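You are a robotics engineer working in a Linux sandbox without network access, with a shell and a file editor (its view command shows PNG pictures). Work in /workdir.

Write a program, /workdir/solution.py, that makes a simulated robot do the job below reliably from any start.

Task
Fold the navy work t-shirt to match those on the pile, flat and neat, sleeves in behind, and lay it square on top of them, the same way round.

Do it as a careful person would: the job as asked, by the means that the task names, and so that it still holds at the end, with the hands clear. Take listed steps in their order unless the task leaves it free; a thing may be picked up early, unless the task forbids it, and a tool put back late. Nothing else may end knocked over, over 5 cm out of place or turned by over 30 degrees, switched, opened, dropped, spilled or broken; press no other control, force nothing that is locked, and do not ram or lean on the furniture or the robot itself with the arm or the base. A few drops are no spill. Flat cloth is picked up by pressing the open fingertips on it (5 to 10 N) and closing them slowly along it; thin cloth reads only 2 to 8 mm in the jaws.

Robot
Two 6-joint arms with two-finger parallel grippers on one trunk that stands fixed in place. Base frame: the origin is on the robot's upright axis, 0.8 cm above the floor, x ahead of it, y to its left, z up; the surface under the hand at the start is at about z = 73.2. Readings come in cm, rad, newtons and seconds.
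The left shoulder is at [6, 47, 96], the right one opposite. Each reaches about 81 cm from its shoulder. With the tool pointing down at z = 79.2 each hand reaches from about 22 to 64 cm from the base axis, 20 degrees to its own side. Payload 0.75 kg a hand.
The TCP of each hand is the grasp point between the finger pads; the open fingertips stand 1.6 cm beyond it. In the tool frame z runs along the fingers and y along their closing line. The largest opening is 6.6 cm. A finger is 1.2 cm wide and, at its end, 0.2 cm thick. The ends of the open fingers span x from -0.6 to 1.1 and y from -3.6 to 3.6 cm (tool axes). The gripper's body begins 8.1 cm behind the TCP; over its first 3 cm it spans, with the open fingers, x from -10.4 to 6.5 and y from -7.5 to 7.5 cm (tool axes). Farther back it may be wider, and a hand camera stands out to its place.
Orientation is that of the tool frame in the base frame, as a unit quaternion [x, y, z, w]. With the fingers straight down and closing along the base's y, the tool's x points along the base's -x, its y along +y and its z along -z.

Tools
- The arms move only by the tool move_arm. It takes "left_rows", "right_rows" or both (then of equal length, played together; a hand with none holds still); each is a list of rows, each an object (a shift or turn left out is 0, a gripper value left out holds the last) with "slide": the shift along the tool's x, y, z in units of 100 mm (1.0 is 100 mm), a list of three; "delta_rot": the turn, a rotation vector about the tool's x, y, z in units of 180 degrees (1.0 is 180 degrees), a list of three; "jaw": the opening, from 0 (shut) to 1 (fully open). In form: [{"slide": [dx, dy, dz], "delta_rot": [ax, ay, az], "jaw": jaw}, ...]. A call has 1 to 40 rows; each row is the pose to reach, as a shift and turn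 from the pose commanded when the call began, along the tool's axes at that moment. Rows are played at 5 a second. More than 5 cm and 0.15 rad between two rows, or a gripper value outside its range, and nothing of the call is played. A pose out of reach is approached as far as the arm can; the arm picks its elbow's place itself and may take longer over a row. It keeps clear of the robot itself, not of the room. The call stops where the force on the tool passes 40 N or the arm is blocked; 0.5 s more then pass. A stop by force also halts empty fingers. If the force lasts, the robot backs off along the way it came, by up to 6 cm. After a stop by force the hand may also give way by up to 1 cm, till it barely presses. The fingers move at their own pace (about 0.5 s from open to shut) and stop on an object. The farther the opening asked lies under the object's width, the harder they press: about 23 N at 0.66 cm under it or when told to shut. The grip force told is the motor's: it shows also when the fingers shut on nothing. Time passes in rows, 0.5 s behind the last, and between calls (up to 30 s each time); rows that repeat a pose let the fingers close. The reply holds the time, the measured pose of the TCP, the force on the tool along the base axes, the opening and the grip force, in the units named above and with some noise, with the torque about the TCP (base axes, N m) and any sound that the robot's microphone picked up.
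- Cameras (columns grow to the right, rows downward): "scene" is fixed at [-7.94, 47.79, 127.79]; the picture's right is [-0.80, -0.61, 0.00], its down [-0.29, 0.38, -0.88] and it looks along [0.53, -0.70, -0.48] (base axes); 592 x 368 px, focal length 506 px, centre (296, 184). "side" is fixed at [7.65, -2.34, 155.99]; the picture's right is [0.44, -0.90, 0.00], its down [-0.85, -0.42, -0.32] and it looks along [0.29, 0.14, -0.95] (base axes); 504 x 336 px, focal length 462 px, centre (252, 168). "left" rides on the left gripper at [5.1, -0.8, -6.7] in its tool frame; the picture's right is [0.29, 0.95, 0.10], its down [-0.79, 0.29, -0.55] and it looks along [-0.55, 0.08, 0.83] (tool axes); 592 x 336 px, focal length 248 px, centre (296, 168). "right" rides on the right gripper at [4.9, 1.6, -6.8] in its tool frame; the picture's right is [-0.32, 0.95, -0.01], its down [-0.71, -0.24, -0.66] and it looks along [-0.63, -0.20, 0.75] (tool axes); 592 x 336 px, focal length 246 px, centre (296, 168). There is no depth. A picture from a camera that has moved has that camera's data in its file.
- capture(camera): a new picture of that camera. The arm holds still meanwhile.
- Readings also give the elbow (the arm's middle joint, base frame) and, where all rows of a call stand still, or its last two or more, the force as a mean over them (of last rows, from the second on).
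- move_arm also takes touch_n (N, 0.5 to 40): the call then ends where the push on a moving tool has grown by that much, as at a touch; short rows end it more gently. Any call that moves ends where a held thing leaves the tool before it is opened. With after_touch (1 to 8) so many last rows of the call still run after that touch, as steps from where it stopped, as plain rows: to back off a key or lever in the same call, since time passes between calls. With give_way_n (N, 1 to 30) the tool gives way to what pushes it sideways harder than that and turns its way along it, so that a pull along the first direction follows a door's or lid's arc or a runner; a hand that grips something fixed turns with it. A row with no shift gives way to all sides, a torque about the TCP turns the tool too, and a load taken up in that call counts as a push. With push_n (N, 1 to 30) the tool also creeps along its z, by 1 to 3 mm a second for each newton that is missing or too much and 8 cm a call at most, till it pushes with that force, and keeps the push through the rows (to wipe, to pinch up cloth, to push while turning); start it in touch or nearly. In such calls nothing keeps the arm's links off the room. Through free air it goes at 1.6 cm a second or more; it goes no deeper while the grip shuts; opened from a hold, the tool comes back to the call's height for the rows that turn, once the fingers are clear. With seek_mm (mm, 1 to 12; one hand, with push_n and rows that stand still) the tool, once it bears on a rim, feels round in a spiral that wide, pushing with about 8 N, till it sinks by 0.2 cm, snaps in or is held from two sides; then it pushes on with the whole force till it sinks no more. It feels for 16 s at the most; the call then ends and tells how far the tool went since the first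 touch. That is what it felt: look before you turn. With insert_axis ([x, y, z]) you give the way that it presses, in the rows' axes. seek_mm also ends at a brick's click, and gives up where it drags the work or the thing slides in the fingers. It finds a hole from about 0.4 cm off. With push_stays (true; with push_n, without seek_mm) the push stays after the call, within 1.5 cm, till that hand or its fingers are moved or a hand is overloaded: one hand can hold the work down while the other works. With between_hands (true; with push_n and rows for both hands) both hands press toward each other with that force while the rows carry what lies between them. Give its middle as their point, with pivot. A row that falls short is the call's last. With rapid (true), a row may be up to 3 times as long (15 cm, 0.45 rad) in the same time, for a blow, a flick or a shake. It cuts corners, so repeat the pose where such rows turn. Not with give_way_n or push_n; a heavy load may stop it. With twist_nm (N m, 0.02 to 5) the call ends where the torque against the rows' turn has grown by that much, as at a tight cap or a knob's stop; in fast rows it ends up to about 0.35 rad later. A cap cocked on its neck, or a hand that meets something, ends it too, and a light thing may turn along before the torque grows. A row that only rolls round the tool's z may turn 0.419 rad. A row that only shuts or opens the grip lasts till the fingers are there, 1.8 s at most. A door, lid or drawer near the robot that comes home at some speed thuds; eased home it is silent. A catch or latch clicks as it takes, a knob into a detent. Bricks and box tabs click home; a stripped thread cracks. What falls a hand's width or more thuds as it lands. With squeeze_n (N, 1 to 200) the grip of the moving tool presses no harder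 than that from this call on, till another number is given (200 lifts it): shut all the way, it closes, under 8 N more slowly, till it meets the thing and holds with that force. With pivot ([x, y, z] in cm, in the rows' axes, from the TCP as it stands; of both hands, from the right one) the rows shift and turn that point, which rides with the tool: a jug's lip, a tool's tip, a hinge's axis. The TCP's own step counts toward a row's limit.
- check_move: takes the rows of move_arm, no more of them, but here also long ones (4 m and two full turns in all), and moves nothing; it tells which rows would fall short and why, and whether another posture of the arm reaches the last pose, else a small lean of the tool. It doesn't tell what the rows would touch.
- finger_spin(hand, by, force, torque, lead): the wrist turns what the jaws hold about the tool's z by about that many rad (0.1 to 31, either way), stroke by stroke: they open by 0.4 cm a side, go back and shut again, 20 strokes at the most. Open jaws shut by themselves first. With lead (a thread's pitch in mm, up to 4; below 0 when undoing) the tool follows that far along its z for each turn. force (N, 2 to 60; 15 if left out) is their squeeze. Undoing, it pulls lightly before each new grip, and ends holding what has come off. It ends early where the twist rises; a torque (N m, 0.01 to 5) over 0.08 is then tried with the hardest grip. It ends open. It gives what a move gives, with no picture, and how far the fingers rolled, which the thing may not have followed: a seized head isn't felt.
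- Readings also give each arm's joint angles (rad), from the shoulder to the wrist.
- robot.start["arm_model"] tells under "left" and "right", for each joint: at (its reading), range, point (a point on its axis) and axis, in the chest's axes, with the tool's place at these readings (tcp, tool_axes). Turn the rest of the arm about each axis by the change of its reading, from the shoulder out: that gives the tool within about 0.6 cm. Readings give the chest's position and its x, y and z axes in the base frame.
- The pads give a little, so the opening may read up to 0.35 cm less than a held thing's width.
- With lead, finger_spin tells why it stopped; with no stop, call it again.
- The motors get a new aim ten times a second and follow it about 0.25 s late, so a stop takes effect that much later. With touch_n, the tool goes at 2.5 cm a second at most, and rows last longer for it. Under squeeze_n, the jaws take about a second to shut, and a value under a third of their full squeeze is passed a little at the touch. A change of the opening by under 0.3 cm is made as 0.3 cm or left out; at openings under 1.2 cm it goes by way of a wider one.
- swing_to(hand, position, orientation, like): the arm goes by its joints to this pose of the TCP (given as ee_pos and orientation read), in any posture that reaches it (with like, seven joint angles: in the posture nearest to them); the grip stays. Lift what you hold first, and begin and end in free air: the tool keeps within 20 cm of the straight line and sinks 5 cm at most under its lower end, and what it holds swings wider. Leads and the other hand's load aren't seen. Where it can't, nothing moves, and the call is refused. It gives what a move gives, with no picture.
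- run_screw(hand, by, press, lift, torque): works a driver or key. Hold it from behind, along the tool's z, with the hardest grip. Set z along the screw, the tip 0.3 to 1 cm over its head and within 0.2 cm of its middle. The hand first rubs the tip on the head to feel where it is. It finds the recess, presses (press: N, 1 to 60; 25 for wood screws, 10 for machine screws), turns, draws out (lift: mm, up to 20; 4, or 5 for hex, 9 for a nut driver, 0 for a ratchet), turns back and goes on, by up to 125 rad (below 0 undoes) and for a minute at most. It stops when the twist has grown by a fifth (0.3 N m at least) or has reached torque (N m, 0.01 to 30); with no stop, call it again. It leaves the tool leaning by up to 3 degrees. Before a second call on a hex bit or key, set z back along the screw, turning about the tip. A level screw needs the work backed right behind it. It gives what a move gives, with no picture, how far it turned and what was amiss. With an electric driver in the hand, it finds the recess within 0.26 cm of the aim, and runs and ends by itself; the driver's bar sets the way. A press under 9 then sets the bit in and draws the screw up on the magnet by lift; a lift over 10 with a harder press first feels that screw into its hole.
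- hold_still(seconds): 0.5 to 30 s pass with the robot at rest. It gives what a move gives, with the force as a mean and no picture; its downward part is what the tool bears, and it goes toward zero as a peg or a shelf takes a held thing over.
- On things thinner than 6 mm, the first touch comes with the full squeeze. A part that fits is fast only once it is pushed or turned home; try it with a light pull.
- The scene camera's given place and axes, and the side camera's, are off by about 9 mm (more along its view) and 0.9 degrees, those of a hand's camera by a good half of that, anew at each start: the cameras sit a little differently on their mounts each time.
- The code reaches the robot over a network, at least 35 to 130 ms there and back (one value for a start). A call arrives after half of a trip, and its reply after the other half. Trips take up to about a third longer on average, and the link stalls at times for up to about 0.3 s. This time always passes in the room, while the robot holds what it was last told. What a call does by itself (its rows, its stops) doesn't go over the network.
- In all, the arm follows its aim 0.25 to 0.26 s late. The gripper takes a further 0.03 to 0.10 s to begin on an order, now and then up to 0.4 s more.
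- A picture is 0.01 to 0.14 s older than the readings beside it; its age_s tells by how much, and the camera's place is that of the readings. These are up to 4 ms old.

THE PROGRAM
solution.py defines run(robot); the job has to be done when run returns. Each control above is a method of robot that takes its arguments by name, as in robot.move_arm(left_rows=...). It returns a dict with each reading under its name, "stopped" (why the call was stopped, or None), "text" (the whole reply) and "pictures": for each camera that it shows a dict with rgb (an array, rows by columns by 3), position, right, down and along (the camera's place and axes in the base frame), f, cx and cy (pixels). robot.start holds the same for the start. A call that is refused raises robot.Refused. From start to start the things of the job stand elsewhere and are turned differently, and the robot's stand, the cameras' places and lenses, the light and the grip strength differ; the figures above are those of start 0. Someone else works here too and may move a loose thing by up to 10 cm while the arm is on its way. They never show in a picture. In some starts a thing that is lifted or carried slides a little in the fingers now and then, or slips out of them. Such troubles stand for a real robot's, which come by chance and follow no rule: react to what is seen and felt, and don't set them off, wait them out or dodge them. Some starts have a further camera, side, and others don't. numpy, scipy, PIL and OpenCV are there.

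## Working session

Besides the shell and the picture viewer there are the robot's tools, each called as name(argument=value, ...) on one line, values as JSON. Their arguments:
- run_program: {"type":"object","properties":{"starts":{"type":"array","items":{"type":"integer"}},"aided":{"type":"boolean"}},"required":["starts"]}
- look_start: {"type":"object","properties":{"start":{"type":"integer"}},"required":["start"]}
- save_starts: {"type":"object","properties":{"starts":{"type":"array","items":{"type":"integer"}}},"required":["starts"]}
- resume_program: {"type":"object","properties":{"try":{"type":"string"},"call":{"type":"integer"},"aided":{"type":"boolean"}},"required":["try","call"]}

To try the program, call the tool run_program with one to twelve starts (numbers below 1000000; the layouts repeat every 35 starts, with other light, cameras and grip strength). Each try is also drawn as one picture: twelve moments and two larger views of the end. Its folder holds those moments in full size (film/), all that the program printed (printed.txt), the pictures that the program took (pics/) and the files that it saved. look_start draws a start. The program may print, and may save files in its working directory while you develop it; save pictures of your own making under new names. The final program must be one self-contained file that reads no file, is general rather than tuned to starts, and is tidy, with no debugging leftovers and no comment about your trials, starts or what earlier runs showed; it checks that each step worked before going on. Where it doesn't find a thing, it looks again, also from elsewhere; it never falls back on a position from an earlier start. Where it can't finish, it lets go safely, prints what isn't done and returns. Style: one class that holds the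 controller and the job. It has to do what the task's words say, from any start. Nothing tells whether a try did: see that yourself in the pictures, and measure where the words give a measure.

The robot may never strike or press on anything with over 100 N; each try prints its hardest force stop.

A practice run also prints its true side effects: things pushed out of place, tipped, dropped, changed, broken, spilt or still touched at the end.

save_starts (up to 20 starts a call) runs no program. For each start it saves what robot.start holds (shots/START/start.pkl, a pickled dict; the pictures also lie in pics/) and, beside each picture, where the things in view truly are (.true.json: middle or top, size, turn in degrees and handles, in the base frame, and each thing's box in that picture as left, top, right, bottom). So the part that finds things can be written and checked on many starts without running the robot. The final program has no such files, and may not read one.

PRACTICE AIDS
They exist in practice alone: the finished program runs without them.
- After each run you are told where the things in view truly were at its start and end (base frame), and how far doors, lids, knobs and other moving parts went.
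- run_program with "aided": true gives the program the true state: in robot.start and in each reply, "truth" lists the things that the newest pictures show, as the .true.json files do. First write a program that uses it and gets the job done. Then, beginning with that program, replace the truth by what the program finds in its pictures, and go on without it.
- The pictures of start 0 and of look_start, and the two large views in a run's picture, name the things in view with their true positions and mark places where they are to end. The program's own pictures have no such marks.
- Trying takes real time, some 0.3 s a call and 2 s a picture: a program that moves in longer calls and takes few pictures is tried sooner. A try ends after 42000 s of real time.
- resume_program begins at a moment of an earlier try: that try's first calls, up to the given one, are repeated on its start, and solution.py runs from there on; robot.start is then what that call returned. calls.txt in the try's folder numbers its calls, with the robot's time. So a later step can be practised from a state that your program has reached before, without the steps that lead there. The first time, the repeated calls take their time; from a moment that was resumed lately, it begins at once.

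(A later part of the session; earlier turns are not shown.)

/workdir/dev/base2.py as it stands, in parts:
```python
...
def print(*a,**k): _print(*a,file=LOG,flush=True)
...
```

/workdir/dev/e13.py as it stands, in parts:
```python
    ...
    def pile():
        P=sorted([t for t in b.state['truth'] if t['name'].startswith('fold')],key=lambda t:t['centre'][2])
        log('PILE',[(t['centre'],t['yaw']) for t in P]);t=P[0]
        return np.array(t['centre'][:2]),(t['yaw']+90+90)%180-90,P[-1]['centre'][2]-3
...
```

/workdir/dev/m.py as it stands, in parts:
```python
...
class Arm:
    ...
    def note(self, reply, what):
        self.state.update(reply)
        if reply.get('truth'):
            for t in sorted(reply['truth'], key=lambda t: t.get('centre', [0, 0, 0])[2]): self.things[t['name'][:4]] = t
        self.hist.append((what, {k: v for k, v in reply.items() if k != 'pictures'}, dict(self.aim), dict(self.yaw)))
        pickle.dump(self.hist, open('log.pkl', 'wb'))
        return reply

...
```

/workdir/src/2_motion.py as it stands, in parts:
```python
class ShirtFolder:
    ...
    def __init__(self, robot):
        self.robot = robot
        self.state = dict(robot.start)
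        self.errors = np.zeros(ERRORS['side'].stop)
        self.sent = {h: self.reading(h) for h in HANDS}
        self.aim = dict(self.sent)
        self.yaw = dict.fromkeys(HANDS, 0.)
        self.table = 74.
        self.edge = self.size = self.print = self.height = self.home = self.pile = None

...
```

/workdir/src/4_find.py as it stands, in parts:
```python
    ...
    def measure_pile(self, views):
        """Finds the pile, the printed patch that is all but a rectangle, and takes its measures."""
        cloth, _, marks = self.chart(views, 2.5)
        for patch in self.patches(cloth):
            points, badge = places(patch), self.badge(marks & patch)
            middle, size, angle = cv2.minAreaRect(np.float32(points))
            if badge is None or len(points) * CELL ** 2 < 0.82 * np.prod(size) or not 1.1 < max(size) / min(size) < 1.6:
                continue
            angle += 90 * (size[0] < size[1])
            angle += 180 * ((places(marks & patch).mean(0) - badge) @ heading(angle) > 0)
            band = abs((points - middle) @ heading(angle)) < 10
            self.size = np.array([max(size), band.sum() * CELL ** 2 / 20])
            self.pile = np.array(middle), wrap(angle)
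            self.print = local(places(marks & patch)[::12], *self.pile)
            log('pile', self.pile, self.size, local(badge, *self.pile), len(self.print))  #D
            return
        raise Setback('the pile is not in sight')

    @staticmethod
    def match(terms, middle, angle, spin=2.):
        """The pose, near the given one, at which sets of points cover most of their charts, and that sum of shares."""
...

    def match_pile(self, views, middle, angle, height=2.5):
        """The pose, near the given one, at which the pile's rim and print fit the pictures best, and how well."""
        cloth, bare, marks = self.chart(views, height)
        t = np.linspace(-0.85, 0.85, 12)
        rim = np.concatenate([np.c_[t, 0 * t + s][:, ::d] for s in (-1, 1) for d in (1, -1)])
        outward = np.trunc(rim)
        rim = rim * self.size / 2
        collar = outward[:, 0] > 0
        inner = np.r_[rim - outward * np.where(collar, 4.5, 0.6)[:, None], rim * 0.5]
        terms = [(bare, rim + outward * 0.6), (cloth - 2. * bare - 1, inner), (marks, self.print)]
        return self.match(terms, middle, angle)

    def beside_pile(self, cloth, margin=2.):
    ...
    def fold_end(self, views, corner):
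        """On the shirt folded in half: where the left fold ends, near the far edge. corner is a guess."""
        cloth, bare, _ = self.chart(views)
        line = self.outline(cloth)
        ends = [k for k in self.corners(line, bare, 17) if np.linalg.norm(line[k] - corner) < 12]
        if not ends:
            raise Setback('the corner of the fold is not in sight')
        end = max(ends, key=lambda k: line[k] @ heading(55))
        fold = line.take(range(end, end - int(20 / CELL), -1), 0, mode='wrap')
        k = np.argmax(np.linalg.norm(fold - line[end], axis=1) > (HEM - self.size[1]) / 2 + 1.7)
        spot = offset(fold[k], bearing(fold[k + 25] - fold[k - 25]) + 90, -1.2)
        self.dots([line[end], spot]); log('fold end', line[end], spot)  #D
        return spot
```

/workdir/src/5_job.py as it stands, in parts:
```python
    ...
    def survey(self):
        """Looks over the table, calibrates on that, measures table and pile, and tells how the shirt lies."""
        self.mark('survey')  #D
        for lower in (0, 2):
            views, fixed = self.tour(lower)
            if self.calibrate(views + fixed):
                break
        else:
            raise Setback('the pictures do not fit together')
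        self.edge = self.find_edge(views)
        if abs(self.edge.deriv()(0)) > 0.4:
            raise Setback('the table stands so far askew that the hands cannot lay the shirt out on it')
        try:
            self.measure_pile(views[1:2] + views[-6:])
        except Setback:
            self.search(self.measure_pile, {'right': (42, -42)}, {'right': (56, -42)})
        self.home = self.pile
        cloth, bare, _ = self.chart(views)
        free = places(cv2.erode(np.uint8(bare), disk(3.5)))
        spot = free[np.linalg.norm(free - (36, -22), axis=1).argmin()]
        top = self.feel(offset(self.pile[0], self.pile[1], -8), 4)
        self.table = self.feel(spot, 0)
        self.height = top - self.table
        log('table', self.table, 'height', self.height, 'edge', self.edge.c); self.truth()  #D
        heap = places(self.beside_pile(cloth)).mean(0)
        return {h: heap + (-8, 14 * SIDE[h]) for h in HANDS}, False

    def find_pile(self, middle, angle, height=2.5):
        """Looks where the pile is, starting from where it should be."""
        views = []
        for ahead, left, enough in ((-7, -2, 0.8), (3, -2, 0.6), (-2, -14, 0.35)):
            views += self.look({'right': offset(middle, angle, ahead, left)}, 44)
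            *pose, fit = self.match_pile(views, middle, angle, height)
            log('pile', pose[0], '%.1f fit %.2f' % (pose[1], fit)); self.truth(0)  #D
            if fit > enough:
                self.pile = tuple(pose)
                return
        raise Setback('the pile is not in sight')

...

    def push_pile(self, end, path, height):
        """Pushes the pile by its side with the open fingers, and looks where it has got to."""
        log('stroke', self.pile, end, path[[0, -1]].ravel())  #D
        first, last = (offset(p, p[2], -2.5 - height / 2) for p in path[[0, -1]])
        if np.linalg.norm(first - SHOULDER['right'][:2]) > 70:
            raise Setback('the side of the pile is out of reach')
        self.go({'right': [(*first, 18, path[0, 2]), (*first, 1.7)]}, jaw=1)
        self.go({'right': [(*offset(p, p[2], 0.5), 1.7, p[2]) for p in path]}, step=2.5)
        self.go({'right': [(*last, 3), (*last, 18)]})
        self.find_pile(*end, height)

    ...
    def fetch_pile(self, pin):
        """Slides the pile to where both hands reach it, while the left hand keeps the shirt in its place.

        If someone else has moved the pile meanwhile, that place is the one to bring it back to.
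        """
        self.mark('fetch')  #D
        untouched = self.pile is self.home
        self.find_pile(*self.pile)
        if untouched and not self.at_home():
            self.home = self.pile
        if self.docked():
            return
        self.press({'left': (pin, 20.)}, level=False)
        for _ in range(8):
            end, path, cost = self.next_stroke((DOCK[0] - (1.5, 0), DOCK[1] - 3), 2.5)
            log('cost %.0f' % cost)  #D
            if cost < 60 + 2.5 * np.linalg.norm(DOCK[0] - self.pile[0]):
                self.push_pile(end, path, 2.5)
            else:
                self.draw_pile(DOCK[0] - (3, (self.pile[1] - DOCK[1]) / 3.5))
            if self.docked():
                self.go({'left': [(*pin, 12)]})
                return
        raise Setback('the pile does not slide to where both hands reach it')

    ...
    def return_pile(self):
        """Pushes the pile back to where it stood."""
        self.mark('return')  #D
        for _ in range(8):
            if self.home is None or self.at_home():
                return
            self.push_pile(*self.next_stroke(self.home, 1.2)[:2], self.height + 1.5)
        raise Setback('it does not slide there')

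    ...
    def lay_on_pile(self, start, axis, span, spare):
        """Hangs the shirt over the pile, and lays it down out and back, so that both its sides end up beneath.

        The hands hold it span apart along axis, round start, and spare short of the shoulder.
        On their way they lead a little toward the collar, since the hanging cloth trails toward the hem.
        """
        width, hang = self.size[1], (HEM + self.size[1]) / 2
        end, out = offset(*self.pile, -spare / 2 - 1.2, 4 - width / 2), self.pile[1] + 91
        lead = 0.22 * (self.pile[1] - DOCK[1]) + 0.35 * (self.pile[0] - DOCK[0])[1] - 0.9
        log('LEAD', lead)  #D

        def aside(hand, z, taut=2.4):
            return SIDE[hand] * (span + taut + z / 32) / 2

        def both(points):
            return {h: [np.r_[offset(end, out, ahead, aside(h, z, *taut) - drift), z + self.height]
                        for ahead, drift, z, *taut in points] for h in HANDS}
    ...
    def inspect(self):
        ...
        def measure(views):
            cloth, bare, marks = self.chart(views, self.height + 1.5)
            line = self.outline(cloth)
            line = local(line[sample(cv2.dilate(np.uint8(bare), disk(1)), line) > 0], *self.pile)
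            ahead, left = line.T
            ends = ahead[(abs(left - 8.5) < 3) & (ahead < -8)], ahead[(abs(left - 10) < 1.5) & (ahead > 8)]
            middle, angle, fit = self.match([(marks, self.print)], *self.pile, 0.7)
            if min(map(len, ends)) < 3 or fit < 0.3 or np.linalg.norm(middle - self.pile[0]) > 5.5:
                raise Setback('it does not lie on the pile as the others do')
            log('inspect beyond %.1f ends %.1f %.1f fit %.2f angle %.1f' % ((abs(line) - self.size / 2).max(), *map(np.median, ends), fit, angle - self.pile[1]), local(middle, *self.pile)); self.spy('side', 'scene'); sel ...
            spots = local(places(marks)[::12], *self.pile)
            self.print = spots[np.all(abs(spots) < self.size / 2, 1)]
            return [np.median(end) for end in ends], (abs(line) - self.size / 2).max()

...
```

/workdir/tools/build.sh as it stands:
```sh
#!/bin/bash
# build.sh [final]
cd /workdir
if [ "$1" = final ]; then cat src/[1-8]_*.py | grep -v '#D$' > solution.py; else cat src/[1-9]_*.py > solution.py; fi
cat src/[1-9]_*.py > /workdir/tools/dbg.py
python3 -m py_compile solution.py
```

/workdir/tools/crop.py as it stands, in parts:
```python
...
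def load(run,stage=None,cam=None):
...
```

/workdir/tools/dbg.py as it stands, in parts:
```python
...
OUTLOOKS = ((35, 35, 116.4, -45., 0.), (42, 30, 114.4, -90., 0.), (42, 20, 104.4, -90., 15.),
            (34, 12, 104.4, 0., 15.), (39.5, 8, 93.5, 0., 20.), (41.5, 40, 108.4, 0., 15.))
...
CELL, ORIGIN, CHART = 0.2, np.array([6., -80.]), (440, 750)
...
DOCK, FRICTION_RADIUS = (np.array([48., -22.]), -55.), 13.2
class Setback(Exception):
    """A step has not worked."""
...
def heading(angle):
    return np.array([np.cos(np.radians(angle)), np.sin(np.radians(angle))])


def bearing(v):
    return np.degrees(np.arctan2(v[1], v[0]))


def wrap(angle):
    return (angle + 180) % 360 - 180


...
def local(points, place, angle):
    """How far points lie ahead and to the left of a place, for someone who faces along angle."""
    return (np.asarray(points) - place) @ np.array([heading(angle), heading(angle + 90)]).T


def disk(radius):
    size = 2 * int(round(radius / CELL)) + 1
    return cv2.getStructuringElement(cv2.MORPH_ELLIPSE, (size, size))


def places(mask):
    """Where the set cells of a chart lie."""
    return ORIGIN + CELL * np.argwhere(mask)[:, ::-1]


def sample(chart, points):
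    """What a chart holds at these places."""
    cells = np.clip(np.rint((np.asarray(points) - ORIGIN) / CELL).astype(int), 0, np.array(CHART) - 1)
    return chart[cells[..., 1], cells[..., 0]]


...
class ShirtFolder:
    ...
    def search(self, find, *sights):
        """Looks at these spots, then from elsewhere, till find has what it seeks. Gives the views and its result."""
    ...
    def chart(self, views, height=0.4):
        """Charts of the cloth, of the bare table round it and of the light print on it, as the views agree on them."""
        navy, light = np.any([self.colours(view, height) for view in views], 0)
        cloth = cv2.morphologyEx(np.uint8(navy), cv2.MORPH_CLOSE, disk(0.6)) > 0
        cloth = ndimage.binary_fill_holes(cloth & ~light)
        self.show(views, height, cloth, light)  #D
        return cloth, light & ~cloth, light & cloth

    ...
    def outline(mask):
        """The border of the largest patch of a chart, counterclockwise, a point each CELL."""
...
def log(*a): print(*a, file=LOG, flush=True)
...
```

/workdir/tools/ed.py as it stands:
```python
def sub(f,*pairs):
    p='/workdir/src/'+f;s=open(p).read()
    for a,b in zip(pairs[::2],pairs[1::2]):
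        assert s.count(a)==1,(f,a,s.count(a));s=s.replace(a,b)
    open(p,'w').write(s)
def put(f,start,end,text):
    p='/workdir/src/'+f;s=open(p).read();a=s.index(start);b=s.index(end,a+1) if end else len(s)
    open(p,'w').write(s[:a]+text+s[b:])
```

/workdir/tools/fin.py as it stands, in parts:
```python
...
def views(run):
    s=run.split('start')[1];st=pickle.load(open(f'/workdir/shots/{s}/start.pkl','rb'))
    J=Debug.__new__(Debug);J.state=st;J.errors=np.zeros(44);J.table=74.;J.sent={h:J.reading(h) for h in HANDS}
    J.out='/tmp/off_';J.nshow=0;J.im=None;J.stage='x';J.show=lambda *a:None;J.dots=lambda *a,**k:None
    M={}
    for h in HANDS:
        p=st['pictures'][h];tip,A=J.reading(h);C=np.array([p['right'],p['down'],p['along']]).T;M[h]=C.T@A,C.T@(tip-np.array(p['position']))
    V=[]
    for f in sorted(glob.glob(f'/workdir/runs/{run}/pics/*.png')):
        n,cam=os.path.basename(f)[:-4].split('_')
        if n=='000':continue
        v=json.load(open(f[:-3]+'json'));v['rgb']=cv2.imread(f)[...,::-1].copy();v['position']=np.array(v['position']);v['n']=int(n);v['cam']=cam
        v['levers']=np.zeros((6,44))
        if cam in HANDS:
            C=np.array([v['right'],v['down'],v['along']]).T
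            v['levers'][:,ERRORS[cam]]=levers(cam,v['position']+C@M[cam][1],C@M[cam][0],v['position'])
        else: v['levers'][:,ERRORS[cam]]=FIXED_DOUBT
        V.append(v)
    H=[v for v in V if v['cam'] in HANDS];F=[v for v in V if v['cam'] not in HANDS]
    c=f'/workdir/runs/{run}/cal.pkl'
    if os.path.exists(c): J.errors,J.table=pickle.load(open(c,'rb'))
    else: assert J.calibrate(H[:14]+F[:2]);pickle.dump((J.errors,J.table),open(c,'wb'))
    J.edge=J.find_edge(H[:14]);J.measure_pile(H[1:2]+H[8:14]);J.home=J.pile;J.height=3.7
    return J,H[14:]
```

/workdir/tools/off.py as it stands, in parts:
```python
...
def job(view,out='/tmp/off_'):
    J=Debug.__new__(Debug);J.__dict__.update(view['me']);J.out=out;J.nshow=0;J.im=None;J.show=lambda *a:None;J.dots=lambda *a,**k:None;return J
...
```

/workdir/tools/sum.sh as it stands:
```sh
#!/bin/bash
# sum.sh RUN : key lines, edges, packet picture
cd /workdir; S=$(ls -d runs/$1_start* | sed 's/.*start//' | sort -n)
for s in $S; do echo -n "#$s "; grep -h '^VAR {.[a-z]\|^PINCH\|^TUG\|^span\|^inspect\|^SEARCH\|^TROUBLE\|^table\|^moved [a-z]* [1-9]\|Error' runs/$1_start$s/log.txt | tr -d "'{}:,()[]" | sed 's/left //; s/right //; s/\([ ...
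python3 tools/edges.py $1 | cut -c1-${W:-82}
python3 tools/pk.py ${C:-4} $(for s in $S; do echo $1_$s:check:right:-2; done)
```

```bash
cd /workdir && python3 - <<'E'
import sys
sys.path.insert(0,'tools')
from ed import *
sub('4_find.py',"""            self.print = local(places(marks & patch)[::12], *self.pile)
            log('pile', self.pile, self.size, local(badge, *self.pile), len(self.print))  #D
            return
        raise Setback('the pile is not in sight')
""","""            log('pile', self.pile, self.size, local(badge, *self.pile))  #D
            return
        raise Setback('the pile is not in sight')

    def learn_print(self, views, top):
        \"\"\"Notes how high the pile's top is, and where the print lies on it.\"\"\"
        spots = local(places(self.chart(views, top)[2])[::7], *self.pile)
        self.top, self.print = top, spots[np.all(abs(spots) < self.size / 2 - 3, 1)]
""",
'''    def match_pile(self, views, middle, angle, height=2.5):
        """The pose, near the given one, at which the pile's rim and print fit the pictures best, and how well."""
        cloth, bare, marks = self.chart(views, height)
''','''    def free_rim(self, cloth, bare, pose):
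        """The outline of the cloth where bare table adjoins it, as seen from a pose."""
        line = self.outline(cloth)
        return local(line[sample(cv2.dilate(np.uint8(bare), disk(1)), line) > 0], *pose)

    def slant(self, line):
        """By how much the straight edges in an outline of the pile are turned against its axes."""
        line = line[(abs((abs(line) - self.size / 2).max(1)) < 2.5) & (line[:, 0] < self.size[0] / 2 - 5)]
        chords = line[int(5 / CELL):] - line[:-int(5 / CELL)]
        turns = wrap(4 * bearing(chords.T)) / 4
        turns = turns[(abs(turns) < 12) & (np.linalg.norm(chords, axis=1) < 5.1)]
        return np.median(turns) if len(turns) > 50 else 0.

    def match_pile(self, views, middle, angle):
        """The pile's pose, near the given one, and how well its rim and print fit the pictures.

        The print alone then tells its place more closely, and its straight edges its heading.
        """
        (cloth, bare, _), marks = self.chart(views, self.top - 1.2), self.chart(views, self.top)[2]
''',
"""        return self.match(terms, middle, angle)
""","""        *pose, fit = self.match(terms, middle, angle)
        *closer, share = self.match(terms[2:], *pose, 0.7)
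        self.note = pose, share  #D
        if share > 0.6:
            pose = closer[0], closer[1] + self.slant(self.free_rim(cloth, bare, closer))
        return *pose, fit
""")
sub('2_motion.py',"self.edge = self.size = self.print = self.height = self.home = self.pile = None","self.edge = self.size = self.print = self.height = self.top = self.home = self.pile = None")
sub('5_job.py',"""        try:
            self.measure_pile(views[1:2] + views[-6:])
        except Setback:
            self.search(self.measure_pile, {'right': (42, -42)}, {'right': (56, -42)})
""","""        near = views[1:2] + views[-len(OUTLOOKS):]
        try:
            self.measure_pile(near)
        except Setback:
            near, _ = self.search(self.measure_pile, {'right': (42, -42)}, {'right': (56, -42)})
""",
"""        self.height = top - self.table
""","""        self.height = top - self.table
        self.learn_print(near, self.height)
""",
"def find_pile(self, middle, angle, height=2.5):","def find_pile(self, middle, angle):",
"self.match_pile(views, middle, angle, height)","self.match_pile(views, middle, angle)",
"def push_pile(self, end, path, height):","def push_pile(self, end, path):",
"-2.5 - height / 2) for p","-self.top) for p",
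"self.find_pile(*end, height)","self.find_pile(*end)",
"self.push_pile(end, path, 2.5)","self.push_pile(end, path)",
"1.2)[:2], self.height + 1.5)","1.2)[:2])",
"""            line = self.outline(cloth)
            line = local(line[sample(cv2.dilate(np.uint8(bare), disk(1)), line) > 0], *self.pile)
""","""            line = self.free_rim(cloth, bare, self.pile)
""",
"""            spots = local(places(marks)[::12], *self.pile)
            self.print = spots[np.all(abs(spots) < self.size / 2, 1)]
""","""            self.learn_print(views, self.height + 1.5)
""",
"self.pile[1] + 91","self.pile[1] + 92","DOCK[0])[1] - 0.9","DOCK[0])[1] - 0.65")
E
tools/build.sh; cat > /tmp/t.py <<'E'
import sys
sys.path.insert(0,'/workdir/tools')
from fin import *
from multiprocessing import Pool
dbg.log=lambda *a:None
D=pickle.load(open('/tmp/pile.pkl','rb'))
def err(pose,v):
    p=v['things']['fold'];return [*local(pose[0],p['centre'][:2],p['yaw']+90),pose[1]-p['yaw']-90]
def f(i):
    r,S,F,A=D[i];J=job(F);J.pile=J.home;J.learn_print(S,J.height);O=[]
    for st in ('room','fetch','return'):
        if st=='return':
            C=load(r,'check',['right'])
            if len(C)<2:break
            J.pile=C[-1]['me']['pile'];J.learn_print(C[-2:],J.height+1.5)
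        for v in load(r,st,['right']):
            p=v['things']['fold'];*q,fit=J.match_pile([v],np.array(p['centre'][:2])+(2,-1.5),p['yaw']+96)
            O.append([st=='return',*err(J.note[0],v),*err(q,v),fit,J.note[1],i])
    return O
R=np.array(sum(Pool(2).map(f,range(22,len(D))),[]))
for k in (0,1):
  Q=R[R[:,0]==k,1:-1];print(len(Q),'coarse | refined | fit share')
  for n,x in(('mean',np.nanmean(Q,0)),('std',np.nanstd(Q,0)),('min',np.nanmin(Q,0)),('5%',np.percentile(Q,5,axis=0)),('max',np.nanmax(Q,0))):print('%4s'%n,' '.join('%5.2f'%v+' |'*(k%3==2) for k,v in enumerate(x)))
E
time python3 /tmp/t.py; sed -i 's/J.height=3.7$/J.height=3.7;J.learn_print(H[1:2]+H[8:14],3.7)/' tools/fin.py; python3 - <<'E'
import sys
sys.path.insert(0,'/workdir/tools')
from fin import *
J,V=views('063_start408');v=[v for v in V if v['n']==122];print(J.match_pile(v,*DOCK),J.note)
E
```

```text
167 coarse | refined | fit share
mean -0.40 -0.47 -0.86 | -0.47 -0.34 -1.60 |  1.21  0.75
 std  0.45  0.38  1.15 |  0.44  0.38  1.09 |  0.14  0.08
 min -1.65 -1.61 -3.20 | -1.91 -1.28 -3.78 |  0.75  0.33
  5% -1.11 -1.11 -2.54 | -1.19 -0.94 -3.25 |  0.99  0.61
 max  0.89  0.41  3.10 |  0.54  0.71  1.51 |  1.47  0.85
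131 coarse | refined | fit share
mean -0.17 -0.58 -0.33 | -0.13 -0.67 -0.31 |  1.11  0.71
 std  0.59  0.51  2.09 |  0.61  0.57  1.78 |  0.20  0.16
 min -1.69 -1.52 -5.10 | -1.69 -2.27 -3.60 |  0.14  0.00
  5% -1.21 -1.37 -3.45 | -1.20 -1.45 -3.04 |  0.85  0.45
 max  1.14  1.12  6.50 |  1.36  0.74  5.40 |  1.38  0.85
pile (array([ 46.19, -45.41]), np.float64(-19.536651611328125)) [36.63 27.84] [-0.   -1.77]
(array([ 45.3 , -22.15]), np.float64(-54.351359811607374), np.float32(1.0448936)) ([array([ 44.65, -23.1 ]), np.float64(-54.3)], np.float32(0.69132596))
real	2m19.961s
user	3m51.316s
sys	0m39.098s
```

```bash
cd /workdir && grep -h "^table" runs/05[278]_*/log.txt runs/06[12]_*/log.txt | awk '{print $4}' | sort -n | awk '{a[NR]=$1} END{print a[1],a[3],a[int(NR/2)],a[NR-2],a[NR]}'; tools/build.sh
```

```text
1.7734333729149654 3.363877772228136 3.5741352620682676 3.751672365567302 3.8413785000109755
```

run_program(starts=[407,408,412,413,414,415,416,417,418,419,420,421], aided=true)

```text
start 407: the program ran to its end; ended at 244 s after 162 calls; force stops 0; side effects: none; picture: runs/066_start407/film.png
truly, at the start (base frame, cm): navy work t-shirt middle [41.8, 15.9, 76.5], its own corners (two of the hem, then the upper outer ends) [[32.9, -1.6, 75.0], [23.5, 26.5, 75.2], [42.7, 40.2, 75.2], [48.9, -1.8, 77.2]], the middle of its top edge [53.7, 22.8, 75.6], 32% lying open; folded work t-shirt middle [47.2, -30.8, 77.7], turned -94.0 degrees; folded work t-shirt middle [47.6, -32.0, 75.7], turned -96.0 degrees
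truly, at the end (base frame, cm): navy work t-shirt middle [46.5, -30.0, 79.9], its own corners (two of the hem, then the upper outer ends) [[57.4, -28.5, 79.1], [60.4, -33.1, 78.9], [55.1, -25.8, 81.1], [53.4, -35.5, 78.8]], the middle of its top edge [63.9, -31.1, 78.9], 28% lying open; folded work t-shirt middle [46.7, -30.1, 77.7], turned -92.0 degrees; folded work t-shirt middle [47.9, -31.7, 75.7], turned -95.0 degrees

start 408: the program ran to its end; ended at 248 s after 166 calls; force stops 0; side effects: none; picture: runs/066_start408/film.png
truly, at the start (base frame, cm): navy work t-shirt middle [44.5, -7.0, 75.4], its own corners (two of the hem, then the upper outer ends) [[29.7, -19.9, 73.8], [31.4, 9.7, 74.1], [54.3, 15.2, 74.1], [44.5, -26.0, 76.1]], the middle of its top edge [58.1, -5.0, 74.5], 32% lying open; folded work t-shirt middle [46.6, -46.5, 76.6], turned -108.0 degrees; folded work t-shirt middle [46.7, -47.2, 74.5], turned -111.0 degrees
truly, at the end (base frame, cm): navy work t-shirt middle [44.0, -44.9, 78.7], its own corners (two of the hem, then the upper outer ends) [[55.8, -45.7, 78.0], [53.8, -51.3, 77.7], [51.7, -45.4, 78.3], [50.6, -50.5, 77.9]], the middle of its top edge [62.3, -50.5, 77.7], 29% lying open; folded work t-shirt middle [45.8, -46.9, 76.6], turned -110.0 degrees; folded work t-shirt middle [46.4, -47.7, 74.5], turned -112.0 degrees

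start 412: the program ran to its end; ended at 244 s after 167 calls; force stops 0; side effects: none; picture: runs/066_start412/film.png
truly, at the start (base frame, cm): navy work t-shirt middle [48.2, 3.9, 75.8], its own corners (two of the hem, then the upper outer ends) [[34.8, -10.5, 74.3], [33.6, 19.2, 74.5], [55.8, 26.9, 74.5], [50.1, -15.1, 76.5]], the middle of its top edge [61.5, 7.2, 74.9], 32% lying open
truly, at the end (base frame, cm): navy work t-shirt middle [57.9, -43.2, 79.1], its own corners (two of the hem, then the upper outer ends) [[70.2, -42.1, 78.2], [69.3, -47.0, 78.4], [65.5, -43.5, 80.2], [64.8, -49.7, 78.1]], the middle of its top edge [76.7, -44.6, 78.2], 29% lying open; folded work t-shirt middle [58.7, -43.3, 77.0], turned -97.0 degrees; folded work t-shirt middle [59.3, -44.8, 75.0], turned -99.0 degrees

start 413: the program ran to its end; ended at 258 s after 177 calls; force stops 0; side effects: none; picture: runs/066_start413/film.png
truly, at the start (base frame, cm): navy work t-shirt middle [46.7, -12.2, 75.6], its own corners (two of the hem, then the upper outer ends) [[33.5, -26.8, 74.1], [31.8, 2.8, 74.4], [53.9, 11.0, 74.4], [48.9, -31.2, 76.3]], the middle of its top edge [59.9, -8.7, 74.8], 31% lying open; folded work t-shirt middle [52.9, -52.0, 76.9], turned -70.0 degrees
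truly, at the end (base frame, cm): navy work t-shirt middle [51.4, -54.2, 79.2], its own corners (two of the hem, then the upper outer ends) [[60.0, -49.6, 78.9], [63.6, -55.3, 79.0], [60.2, -48.0, 79.2], [60.6, -58.0, 77.9]], the middle of its top edge [68.0, -47.0, 78.0], 29% lying open; folded work t-shirt middle [51.5, -52.6, 76.9], turned -70.0 degrees; folded work t-shirt middle [52.5, -53.8, 74.8], turned -70.0 degrees

start 414: the program ran to its end; ended at 255 s after 165 calls; force stops 0; side effects: none; picture: runs/066_start414/film.png
truly, at the start (base frame, cm): navy work t-shirt middle [42.0, 5.8, 76.3], its own corners (two of the hem, then the upper outer ends) [[30.6, -10.2, 74.7], [25.5, 19.1, 75.0], [46.6, 29.7, 75.0], [46.4, -12.7, 77.0]], the middle of its top edge [54.8, 10.8, 75.4], 32% lying open; folded work t-shirt middle [46.9, -39.2, 77.5], turned -83.0 degrees; folded work t-shirt middle [47.3, -39.6, 75.5], turned -85.0 degrees
truly, at the end (base frame, cm): navy work t-shirt middle [45.2, -39.2, 79.7], its own corners (two of the hem, then the upper outer ends) [[57.5, -36.3, 78.7], [60.7, -42.1, 78.6], [52.0, -36.3, 80.0], [52.2, -45.2, 78.6]], the middle of its top edge [62.5, -34.8, 78.7], 28% lying open; folded work t-shirt middle [45.8, -38.0, 77.5], turned -82.0 degrees; folded work t-shirt middle [46.9, -38.6, 75.5], turned -84.0 degrees

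start 415: the program ran to its end; ended at 267 s after 181 calls; force stops 0; side effects: none; picture: runs/066_start415/film.png
truly, at the start (base frame, cm): navy work t-shirt middle [46.3, 2.4, 75.3], its own corners (two of the hem, then the upper outer ends) [[33.7, -12.7, 73.8], [30.8, 16.9, 74.1], [52.6, 25.9, 74.1], [49.2, -16.4, 76.0]], the middle of its top edge [59.4, 6.5, 74.5], 32% lying open
truly, at the end (base frame, cm): navy work t-shirt middle [44.4, -40.3, 78.7], its own corners (two of the hem, then the upper outer ends) [[56.8, -40.8, 78.1], [55.3, -45.9, 77.8], [51.2, -37.2, 79.3], [49.0, -47.6, 77.6]], the middle of its top edge [63.7, -43.0, 77.7], 28% lying open; folded work t-shirt middle [45.5, -41.6, 76.6], turned -104.0 degrees; folded work t-shirt middle [46.3, -42.8, 74.5], turned -106.0 degrees

start 416: the program ran to its end; ended at 312 s after 199 calls; force stops 0; side effects: none; picture: runs/066_start416/film.png
truly, at the start (base frame, cm): navy work t-shirt middle [35.6, 12.7, 74.9], its own corners (two of the hem, then the upper outer ends) [[25.5, -4.2, 73.3], [18.1, 24.6, 73.6], [38.2, 36.8, 73.6], [41.4, -5.5, 75.6]], the middle of its top edge [47.9, 18.7, 74.0], 32% lying open; folded work t-shirt middle [43.7, -32.9, 76.1], turned -92.0 degrees; folded work t-shirt middle [44.3, -34.0, 74.1], turned -95.0 degrees
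truly, at the end (base frame, cm): navy work t-shirt middle [40.5, -31.7, 78.2], its own corners (two of the hem, then the upper outer ends) [[49.4, -33.1, 77.4], [54.2, -39.4, 77.9], [48.2, -29.9, 79.1], [47.0, -37.0, 77.2]], the middle of its top edge [58.9, -30.6, 77.3], 29% lying open; folded work t-shirt middle [43.2, -32.1, 76.1], turned -90.0 degrees; folded work t-shirt middle [43.7, -33.2, 74.1], turned -92.0 degrees; punch comb middle [46.8, 70.9, 76.7], turned -90.0 degrees

start 417: the program ran to its end; ended at 275 s after 171 calls; force stops 0; side effects: none; picture: runs/066_start417/film.png
truly, at the start (base frame, cm): navy work t-shirt middle [40.2, -5.1, 76.3], its own corners (two of the hem, then the upper outer ends) [[26.6, -19.3, 74.7], [25.7, 10.3, 75.0], [48.1, 17.9, 75.0], [41.9, -24.1, 77.0]], the middle of its top edge [53.5, -2.0, 75.4], 32% lying open
truly, at the end (base frame, cm): navy work t-shirt middle [52.4, -49.0, 79.9], its own corners (two of the hem, then the upper outer ends) [[62.5, -48.0, 79.9], [64.2, -47.5, 79.3], [59.8, -45.4, 80.0], [61.3, -53.5, 78.5]], the middle of its top edge [70.9, -43.0, 78.6], 27% lying open; folded work t-shirt middle [54.3, -48.6, 77.5], turned -74.0 degrees; folded work t-shirt middle [55.2, -49.1, 75.4], turned -75.0 degrees

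start 418: the program ran to its end; ended at 282 s after 186 calls; force stops 0; side effects: none; picture: runs/066_start418/film.png
truly, at the start (base frame, cm): navy work t-shirt middle [38.7, 17.9, 75.6], its own corners (two of the hem, then the upper outer ends) [[24.2, 4.7, 74.1], [25.4, 34.3, 74.3], [48.2, 40.2, 74.3], [39.0, -1.2, 76.3]], the middle of its top edge [52.3, 20.0, 74.7], 32% lying open; folded work t-shirt middle [48.7, -32.6, 76.8], turned -79.0 degrees; folded work t-shirt middle [49.2, -32.4, 74.8], turned -82.0 degrees
truly, at the end (base frame, cm): navy work t-shirt middle [47.4, -32.6, 79.0], its own corners (two of the hem, then the upper outer ends) [[56.1, -29.0, 78.4], [62.3, -34.2, 78.2], [56.7, -26.5, 79.3], [54.2, -37.8, 77.9]], the middle of its top edge [63.9, -27.7, 78.0], 28% lying open; folded work t-shirt middle [48.9, -32.2, 76.8], turned -77.0 degrees; folded work t-shirt middle [49.2, -32.5, 74.8], turned -79.0 degrees

start 419: the program ran to its end; ended at 246 s after 170 calls; force stops 0; side effects: none; picture: runs/066_start419/film.png
truly, at the start (base frame, cm): navy work t-shirt middle [43.3, 19.7, 75.6], its own corners (two of the hem, then the upper outer ends) [[28.3, 7.0, 74.1], [30.5, 36.6, 74.4], [53.5, 41.7, 74.4], [43.0, 0.7, 76.4]], the middle of its top edge [56.9, 21.5, 74.8], 31% lying open
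truly, at the end (base frame, cm): navy work t-shirt middle [52.2, -30.7, 79.1], its own corners (two of the hem, then the upper outer ends) [[63.5, -28.8, 78.3], [65.3, -34.4, 78.5], [60.3, -25.7, 78.8], [59.5, -37.4, 78.3]], the middle of its top edge [70.2, -30.7, 78.0], 27% lying open; folded work t-shirt middle [53.9, -31.7, 76.9], turned -89.0 degrees; folded work t-shirt middle [54.6, -32.8, 74.8], turned -91.0 degrees

start 420: the program ran to its end; ended at 239 s after 153 calls; force stops 0; side effects: none; picture: runs/066_start420/film.png
truly, at the start (base frame, cm): navy work t-shirt middle [36.8, 7.3, 75.8], its own corners (two of the hem, then the upper outer ends) [[23.5, -7.2, 74.3], [22.0, 22.5, 74.5], [44.1, 30.5, 74.5], [38.9, -11.6, 76.5]], the middle of its top edge [50.0, 10.8, 74.9], 32% lying open
truly, at the end (base frame, cm): navy work t-shirt middle [46.1, -38.8, 79.2], its own corners (two of the hem, then the upper outer ends) [[56.7, -36.5, 78.4], [58.7, -42.8, 78.3], [54.3, -37.7, 79.2], [53.3, -44.1, 78.2]], the middle of its top edge [64.6, -38.5, 78.2], 29% lying open; folded work t-shirt middle [47.2, -38.5, 77.0], turned -91.0 degrees; folded work t-shirt middle [48.3, -40.0, 75.0], turned -92.0 degrees; punch comb middle [43.0, 67.7, 77.6], turned -84.0 degrees; punch comb middle [42.5, 72.5, 77.7], turned -84.0 degrees

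start 421: the program ran to its end; ended at 257 s after 172 calls; force stops 0; side effects: none; picture: runs/066_start421/film.png
truly, at the start (base frame, cm): navy work t-shirt middle [46.6, 5.2, 74.8], its own corners (two of the hem, then the upper outer ends) [[31.0, -6.8, 73.2], [34.7, 22.6, 73.5], [57.9, 26.7, 73.5], [45.4, -13.8, 75.5]], the middle of its top edge [60.3, 6.3, 73.9], 32% lying open
truly, at the end (base frame, cm): navy work t-shirt middle [60.0, -39.8, 78.1], its own corners (two of the hem, then the upper outer ends) [[72.2, -32.9, 78.5], [70.5, -42.6, 78.5], [68.4, -38.1, 78.2], [70.4, -43.5, 77.2]], the middle of its top edge [78.3, -39.6, 77.3], 29% lying open; folded work t-shirt middle [60.2, -40.0, 76.0], turned -82.0 degrees; folded work t-shirt middle [60.4, -40.6, 74.0], turned -84.0 degrees
```

```bash
cd /workdir && cp -r src old/src_066 && W=110 tools/sum.sh 066; python3 tools/tru.py 066; grep -l "^table [^ ]* height 1" runs/0[456]*/log.txt
```

```text
#407 edge 20.8 ;spr 0 0.26/32 0.17/32;hal 0 0.35/32 0.34/32;len 27.31 axis 17.84;sid 0 0.59/31;sid 0 0.36/31;bey 0.9;
#408 edge 24.71;spr 0 0.2/20 0.18/21;hal 0 0.46/22 0.35/21;len 29.28 axis 18.37;sid 0 0.62/18;sid 0 0.48/17;bey 1.0;
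#412 edge 25.87;spr 0 0.22/22 0.18/22;hal 0 0.34/22 0.34/21;len 29.02 axis 17.37;sid 0 0.62/18;sid 0 0.37/17;bey 1.2;
#413 edge 27.56;spr 0 0.24/19 0.21/19;hal 0 0.42/19 0.38/20;len 28.38 axis 11.77;sid 0 0.45/19;sid 1 0.63/18;sid 0 0.35/20;bey 1.4;
#414 edge 18.18;spr 0 0.24/16 0.18/25;hal 0 0.32/26 0.32/26;len 26.45 axis 11.83;sid 0 0.55/26;sid 0 0.49/26;bey 0.5;
#415 edge 23.87;spr 0 0.2/19 0.2/17;hal 0 0.29/16 0.41/17;len 30.08 axis 15.32;sid 0 0.64/17;sid 0 0.23/21;bey 3.0;TUG -13.3 -1.7;bey 1.4;
#416 edge 17.;spr 0 0.25/33 0.15/33;hal 0 0.34/33 0.37/33;len 27.61 axis 22.89;sid 0 0.59/33;sid 0 0.53/32;bey 3.0;TUG 12.1 1.8;bey 2.8;
#417 edge 18.85;spr 0 0.18/32 0.18/32;hal 0 0.36/32 0.3/32;len 28.18 axis 13.89;sid 0 0.45/31;sid 0 0.39/20;bey 1.3;
#418 edge 17.92;spr 0 0.23/19 0.23/20;hal 0 0.35/17 0.35/20;len 28.73 axis 18.68;sid 0 0.62/17;sid 0 0.47/17;bey 1.5;TUG 11.2 1.8;bey 0.9;
#419 edge 23.12;spr 0 0.26/18 0.21/22;hal 0 0.44/19 0.39/22;len 29.28 axis 23.09;sid 0 0.6/19;sid 0 0.34/22;bey 2.4;
#420 edge 18.37;spr 0 0.19/29 0.17/29;hal 0 0.37/29 0.37/29;len 28.59 axis 18.12;sid 0 0.55/30;sid 0 0.42/29;bey 1.4;
#421 edge 27.24;spr 0 0.22/17 0.26/21;hal 0 0.36/22 0.46/20;len 29.97 axis 26.78;sid 0 0.6/19;sid 0 0.36/21;bey 1.3;
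      left(col mid fold)  right(col mid fold) bottom(l r) tips(l r) print x y a | believed pile - true
 407  14.1  14.1  13.8 -13.8 -13.3   nan -17.2 -17.3  18.4  17.6   2.1   0.3  -0.9  -0.5  -0.1  -0.8 
 408  14.8  15.1  15.2 -14.1 -14.1 -13.8 -19.6 -18.3  17.6  17.8   0.5   4.0  -1.1  -0.5   0.8  -0.0 
 412  14.4  13.9  13.5 -13.9 -13.7 -13.9 -18.0 -17.7  18.7  18.4   1.6   1.2   1.4  -0.5  -0.3  -1.0 
 413  12.9  12.6  12.0 -15.1 -15.0   nan -19.2 -18.0  19.0  17.7   2.4  -0.6   0.9  -0.5  -1.1   0.4 
 414  13.2  12.3  11.4 -14.6 -14.8 -15.4 -16.5 -17.8  16.6  16.9   0.4   0.3   4.2  -0.7  -1.3   1.2 
 415  14.9  14.5  13.7 -14.0 -14.0 -13.9 -18.7 -18.8  18.1  18.1  -2.2  -0.0   4.9  -0.8  -0.5   0.3 
 416  14.0  14.2  14.5 -14.5 -14.3 -14.5 -20.1 -18.4  17.0  16.5  -0.4  -0.5  -0.6  -0.6  -0.7  -1.1 
 417  13.4  14.1  14.1 -13.5 -13.7   nan -18.5 -17.0  18.4  18.0   1.4   2.6  -0.8  -0.3   0.1   0.9 
 418  13.9  13.5  13.4 -14.0 -13.9 -13.7 -18.6 -17.8  16.2  17.3   0.1  -0.1  -1.8  -0.6  -0.6   0.0 
 419  15.0  15.0  14.7 -14.1 -13.9 -13.4 -19.1 -18.9  18.1  16.8   0.0   2.3  -0.9  -0.6   0.2  -1.6 
 420  14.8  14.5  14.0 -13.4 -13.6 -15.0 -17.8 -17.2  18.4  18.0   1.6   0.8  -4.0  -0.3  -0.1   1.6 
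 421  14.3  14.7  14.9 -14.8 -14.5   nan -16.4 -18.7  19.3  17.9   2.5   1.3  -8.8  -0.3   0.3  -2.0 
mean  14.2  14.2  13.9 -14.1 -14.0 -13.9 -18.6 -17.9  18.3  17.8   1.0   0.6  -0.9  -0.5  -0.2  -0.0
 std   0.7   0.8   1.1   0.5   0.5   0.7   1.1   0.6   0.9   0.6   1.3   1.3   3.4   0.2   0.6   1.1
 407  16.8  13.3 -16.7  12.9 -16.3 -12.1  15.8 -14.6  17.2  -0.4  -0.2   0.1   4.8  10.6   2.0  13.8  -2.5
 408  14.8  15.4 -19.7  13.9 -17.3 -12.3  15.0 -12.0  16.7   2.3  -2.4   1.3   4.7   9.0   4.5   9.0  -1.4
 412  15.5  15.2 -17.3  12.3 -17.2 -13.0  16.2 -14.2  18.0   0.9  -0.8   0.0   4.5  11.3   2.6  11.0  -2.4
 413  17.4  12.8 -18.1  10.2 -17.0 -13.8  15.5 -15.9  17.4  -0.4  -0.6  -1.5   4.7   9.0  -0.1  10.4  -6.7
 414  15.6  14.0 -18.3  10.2 -15.9 -14.5  15.7 -13.5  17.0   0.8  -0.8  -1.1   4.7  11.8   0.1  14.2  -6.1
 415  16.0  14.1 -17.9  12.3 -17.3 -11.8  15.8 -12.6  18.0   3.0  -1.4   1.0   4.5  10.8   3.5  10.5  -1.8
 416  15.4  14.0 -19.4  13.1 -17.4 -14.8  13.4 -14.2  15.7   1.5  -2.7   0.4   4.3   6.2  -1.0  11.0  -7.3
 417  17.3  12.6 -17.9  12.0 -16.6 -12.4  15.4 -12.7  17.5   0.8  -1.9   0.1   5.4   8.0  -1.7   9.8  -1.7
 418  15.8  13.3 -18.9  12.1 -17.6 -12.7  15.5 -14.3  15.6   1.0  -1.6  -0.1   4.3   7.7   1.5  12.6  -5.0
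 419  15.7  14.8 -18.5  13.0 -18.1 -11.2  13.7 -13.5  16.3   0.7  -1.7   1.0   4.3   9.6   2.7  11.4  -2.9
 420  15.8  14.3 -17.3  12.4 -15.7 -14.5  15.2 -14.4  17.4   0.3  -1.1  -0.3   5.4   9.5   2.2  11.6  -4.1
 421  18.9  13.5 -15.5  14.3 -18.2 -12.4  12.9 -15.3  18.0  -2.1  -0.2   0.2   4.7  12.9   5.4   9.8  -4.0
      topL        botL        botR        topR        neck        centre      top   hemR        hemL
 med  15.8  14.0 -18.0  12.4 -17.2 -12.5  15.4 -14.2  17.3   0.8  -1.2   0.1   4.7   9.6   2.1  11.0  -3.5
 std   1.1   0.8   1.1   1.2   0.8   1.1   1.0   1.1   0.8   1.3   0.8   0.8   0.4   1.8   2.1   1.5   2.0
runs/061_start340/log.txt
```

View /workdir/view/a.png

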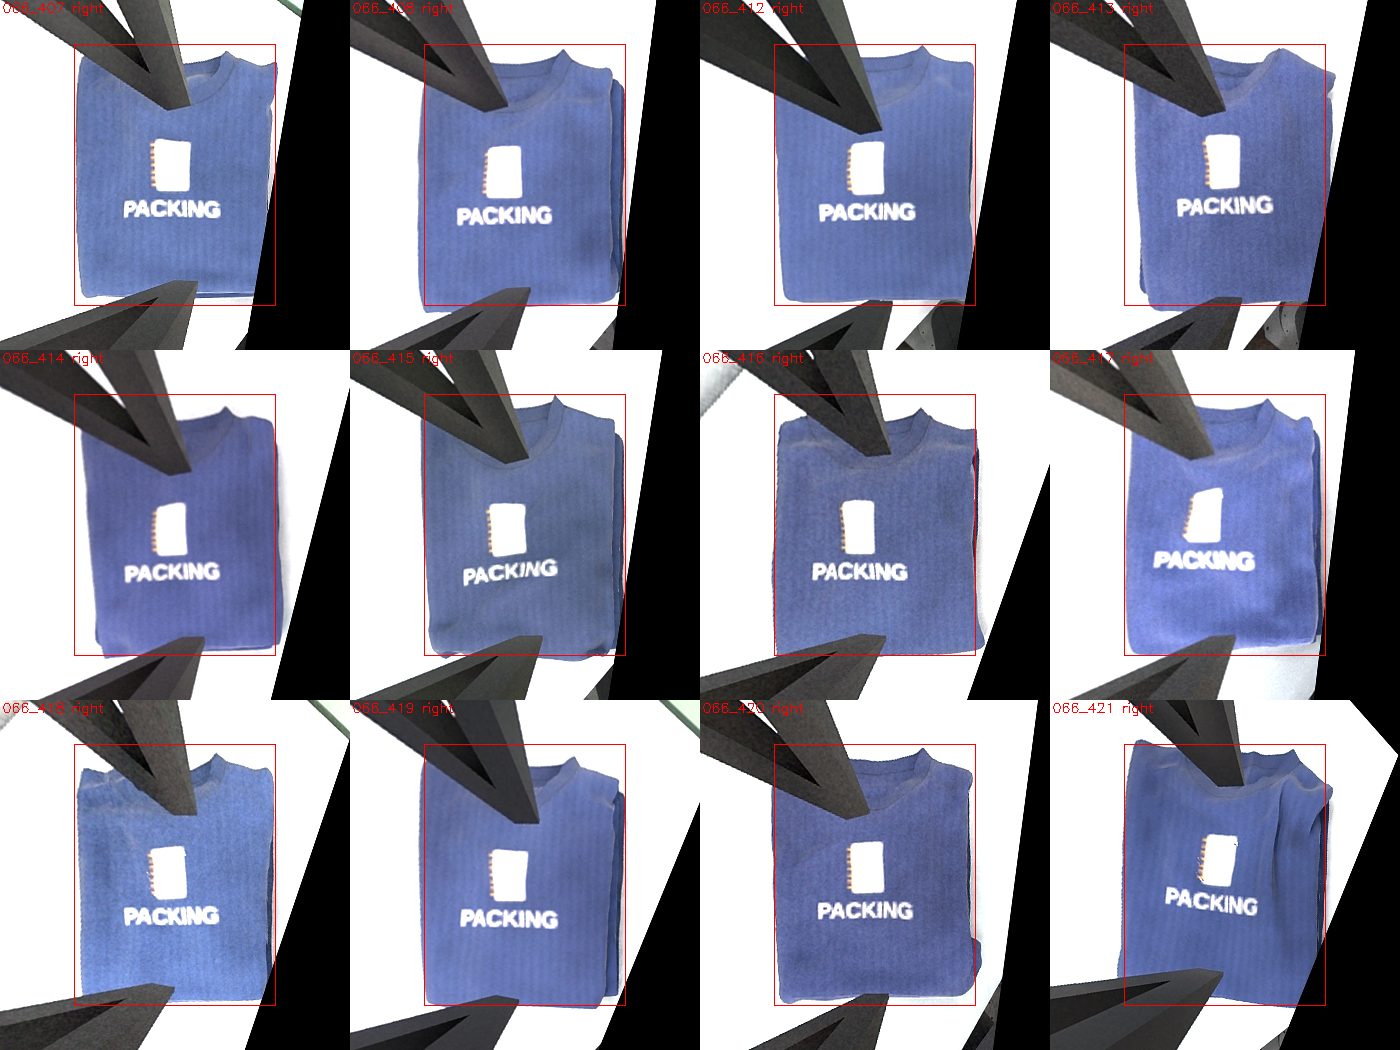

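```bash
cd /workdir && grep -h "^table\|^VAR\|TROUBLE" runs/061_start340/log.txt | cut -c1-150; sed -n '/^pile/,/^table/p' runs/061_start340/log.txt | cut -c1-130 | head -24; for s in 421 408 415 417; do grep -h "^shoulder\|^fold end\|^LEAD" runs/066_start$s/log.txt | cut -c1-140; ls runs/066_start$s/c*sides.png | tr '\n' ' '; done; python3 - <<'E'
import cv2,glob,numpy as np
R=[]
for s in (421,408,415):
    F=sorted(glob.glob(f'runs/066_start{s}/c*sides.png'))[:3]
    R.append(np.hstack([cv2.resize(cv2.imread(f)[90:360,220:540],None,fx=1.4,fy=1.4) for f in F]))
cv2.imwrite('view/a.png',np.vstack(R))
E
```

```text
VAR {'again': 1}
table 75.01433858130872 height 1.7734333729149654 edge [-0.01 15.99]
TROUBLE the shirt keeps being moved Traceback (most recent call last):
pile (array([ 48.22, -34.02]), np.float64(11.309928894042969)) [31.89 27.13] [-3.61 -1.76] 235
[ 78 t=52.0 #61] | r [ 40.2 -35.7 15.1] e=[-0.2 -0.1 -0.5] ln=0 F=[4 0 1] w=1.32/0
[ 79 t=53.0 #62] | r [ 40.3 -35.7 6.5] e=[-0.1 -0.1 -0.1] ln=0 F=[ 0 -2 1] w=1.32/0
[ 80 t=54.3 #63] | r [ 40.4 -35.7 4.6] e=[-0.1 -0.2 -0.2] ln=0 F=[2 0 2] w=1.32/0
[ 81 t=55.1 #64] | r [ 40.4 -35.7 4.2] e=[-0.1 -0.2 -0.2] ln=0 F=[0 0 2] w=1.32/0
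[ 82 t=55.9 #65] | r [ 40.4 -35.6 3.8] e=[-0. -0.1 -0.2] ln=0 F=[1 0 2] w=1.32/0
[ 82 t=56.7 #66] | r [ 40.4 -35.7 3.4] e=[-0. -0.2 -0.2] ln=0 F=[ 1 -1 2] w=1.32/0
[ 83 t=57.5 #67] | r [ 40.4 -35.6 3. ] e=[-0. -0.1 -0.1] ln=0 F=[ 0 -1 4] w=1.32/0
[ 85 t=58.3 #68] | r [ 40.4 -35.6 2.9] e=[-0. -0.1 0. ] ln=0 F=[-1 -1 8] w=1.32/0
[ 88 t=59.8 #69] | r [ 39.7 -35.8 12.7] e=[-0.7 -0.2 -1.3] ln=0 F=[ 1 -1 -2] w=1.32/0
[ 89 t=61.2 #70] | r [ 35.5 -22.8 11.1] e=[-0.5 -0.8 -0.5] ln=0 F=[-2 -3 1] w=1.32/0
[ 90 t=62.2 #71] | r [ 35.9 -22.1 2.7] e=[-0.1 -0.1 0.1] ln=0 F=[0 1 6] w=1.3/1
[ 93 t=63.4 #72] | r [ 35.8 -21.4 1.1] e=[-0.2 0.5 0.4] ln=0 F=[-3 1 11] w=1.26/0
[ 96 t=64.8 #73] | r [ 35.2 -22.2 12.4] e=[-0.8 -0.2 -1.6] ln=0 F=[-1 1 -1] w=1.32/0
table 75.01433858130872 height 1.7734333729149654 edge [-0.01 15.99]
pile [ 45.4  -44.08] 13.8 fit 0.74
truth pile [47.3, -44.3, 76.4] 10.0 low 47.6 -44.8 74.3 7.0
[ 114 t=76.9 #82] | r [ 42.6 -45.5 35.2] e=[-0.1 -0.3 -0.8] ln=10 F=[-5 0 -2] w=6.6/0
pile [ 45.55 -44.38] 14.1 fit 0.96
truth pile [47.3, -44.3, 76.4] 10.0 low 47.6 -44.8 74.3 7.0
=== spread t=76.9 real=115 #83
[ 117 t=80.0 #84] | l [29.2 20.7 31.4] e=[ 0.2 0.2 -0.6] ln=15 F=[-3 3 -2] w=6.6/0 | r [ 29.1 -13.9 31.2] e=[-0.2 -0.3 -0.8] ln=15
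[ 120 t=81.7 #87] | l [28.4 31.4 31.6] e=[ 0.1 -0.3 -0.4] ln=15 F=[ 3 -2 2] w=6.6/0 | r [27.1 -7.4 31.2] e=[ 0.1 -0.5 -0.8] ln=5 F
corners {'left': array([24.62, 21.14]), 'right': array([31.29, -6.73])}
shoulder: print [48.17 -0.95] axis 13.3 fit 0.75 tips [array([19.67, -7.26])]
shoulder: tip [27.35  1.6 ] axis 13.5 [33.58  9.92]
fold end [60.23 26.69] [62.99 16.03]
fold end [54.48 32.76] [60.34 23.43]
LEAD 2.5474999999999994
runs/066_start421/c11_sides.png runs/066_start421/c12_sides.png runs/066_start421/c19_sides.png runs/066_start421/c20_sides.png shoulder: print [49.12 -2.55] axis 15.3 fit 0.74 tips [array([19.26, -8.03])]
shoulder: tip [28.41  0.12] axis 13.0 [34.71  8.39]
fold end [60.11 26.54] [62.65 15.67]
fold end [59.07 28.25] [62.5  17.62]
LEAD -1.1438266439247906
runs/066_start408/c09_sides.png runs/066_start408/c10_sides.png runs/066_start408/c17_sides.png runs/066_start408/c18_sides.png shoulder: print [48.32 -0.8 ] axis 14.6 fit 0.80 tips [array([17.06, -8.83]), array([19.14, -6.78])]
shoulder: tip [28.09  0.93] axis 15.8 [34.    9.42]
fold end [60.2  26.65] [62.89 15.74]
fold end [59.37 27.94] [63.01 17.37]
LEAD -0.3716828733511128
runs/066_start415/c11_sides.png runs/066_start415/c12_sides.png runs/066_start415/c19_sides.png runs/066_start415/c20_sides.png shoulder: print [48.52 -0.15] axis 13.8 fit 0.63 tips [array([18.04, -6.57])]
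shoulder: tip [29.43  1.95] axis 14.9 [35.49 10.28]
fold end [60.54 26.14] [62.56 15.16]
fold end [59.9  27.85] [62.85 17.05]
LEAD 0.14799732909653007
runs/066_start417/c11_sides.png runs/066_start417/c12_sides.png runs/066_start417/c21_sides.png runs/066_start417/c22_sides.png 
```

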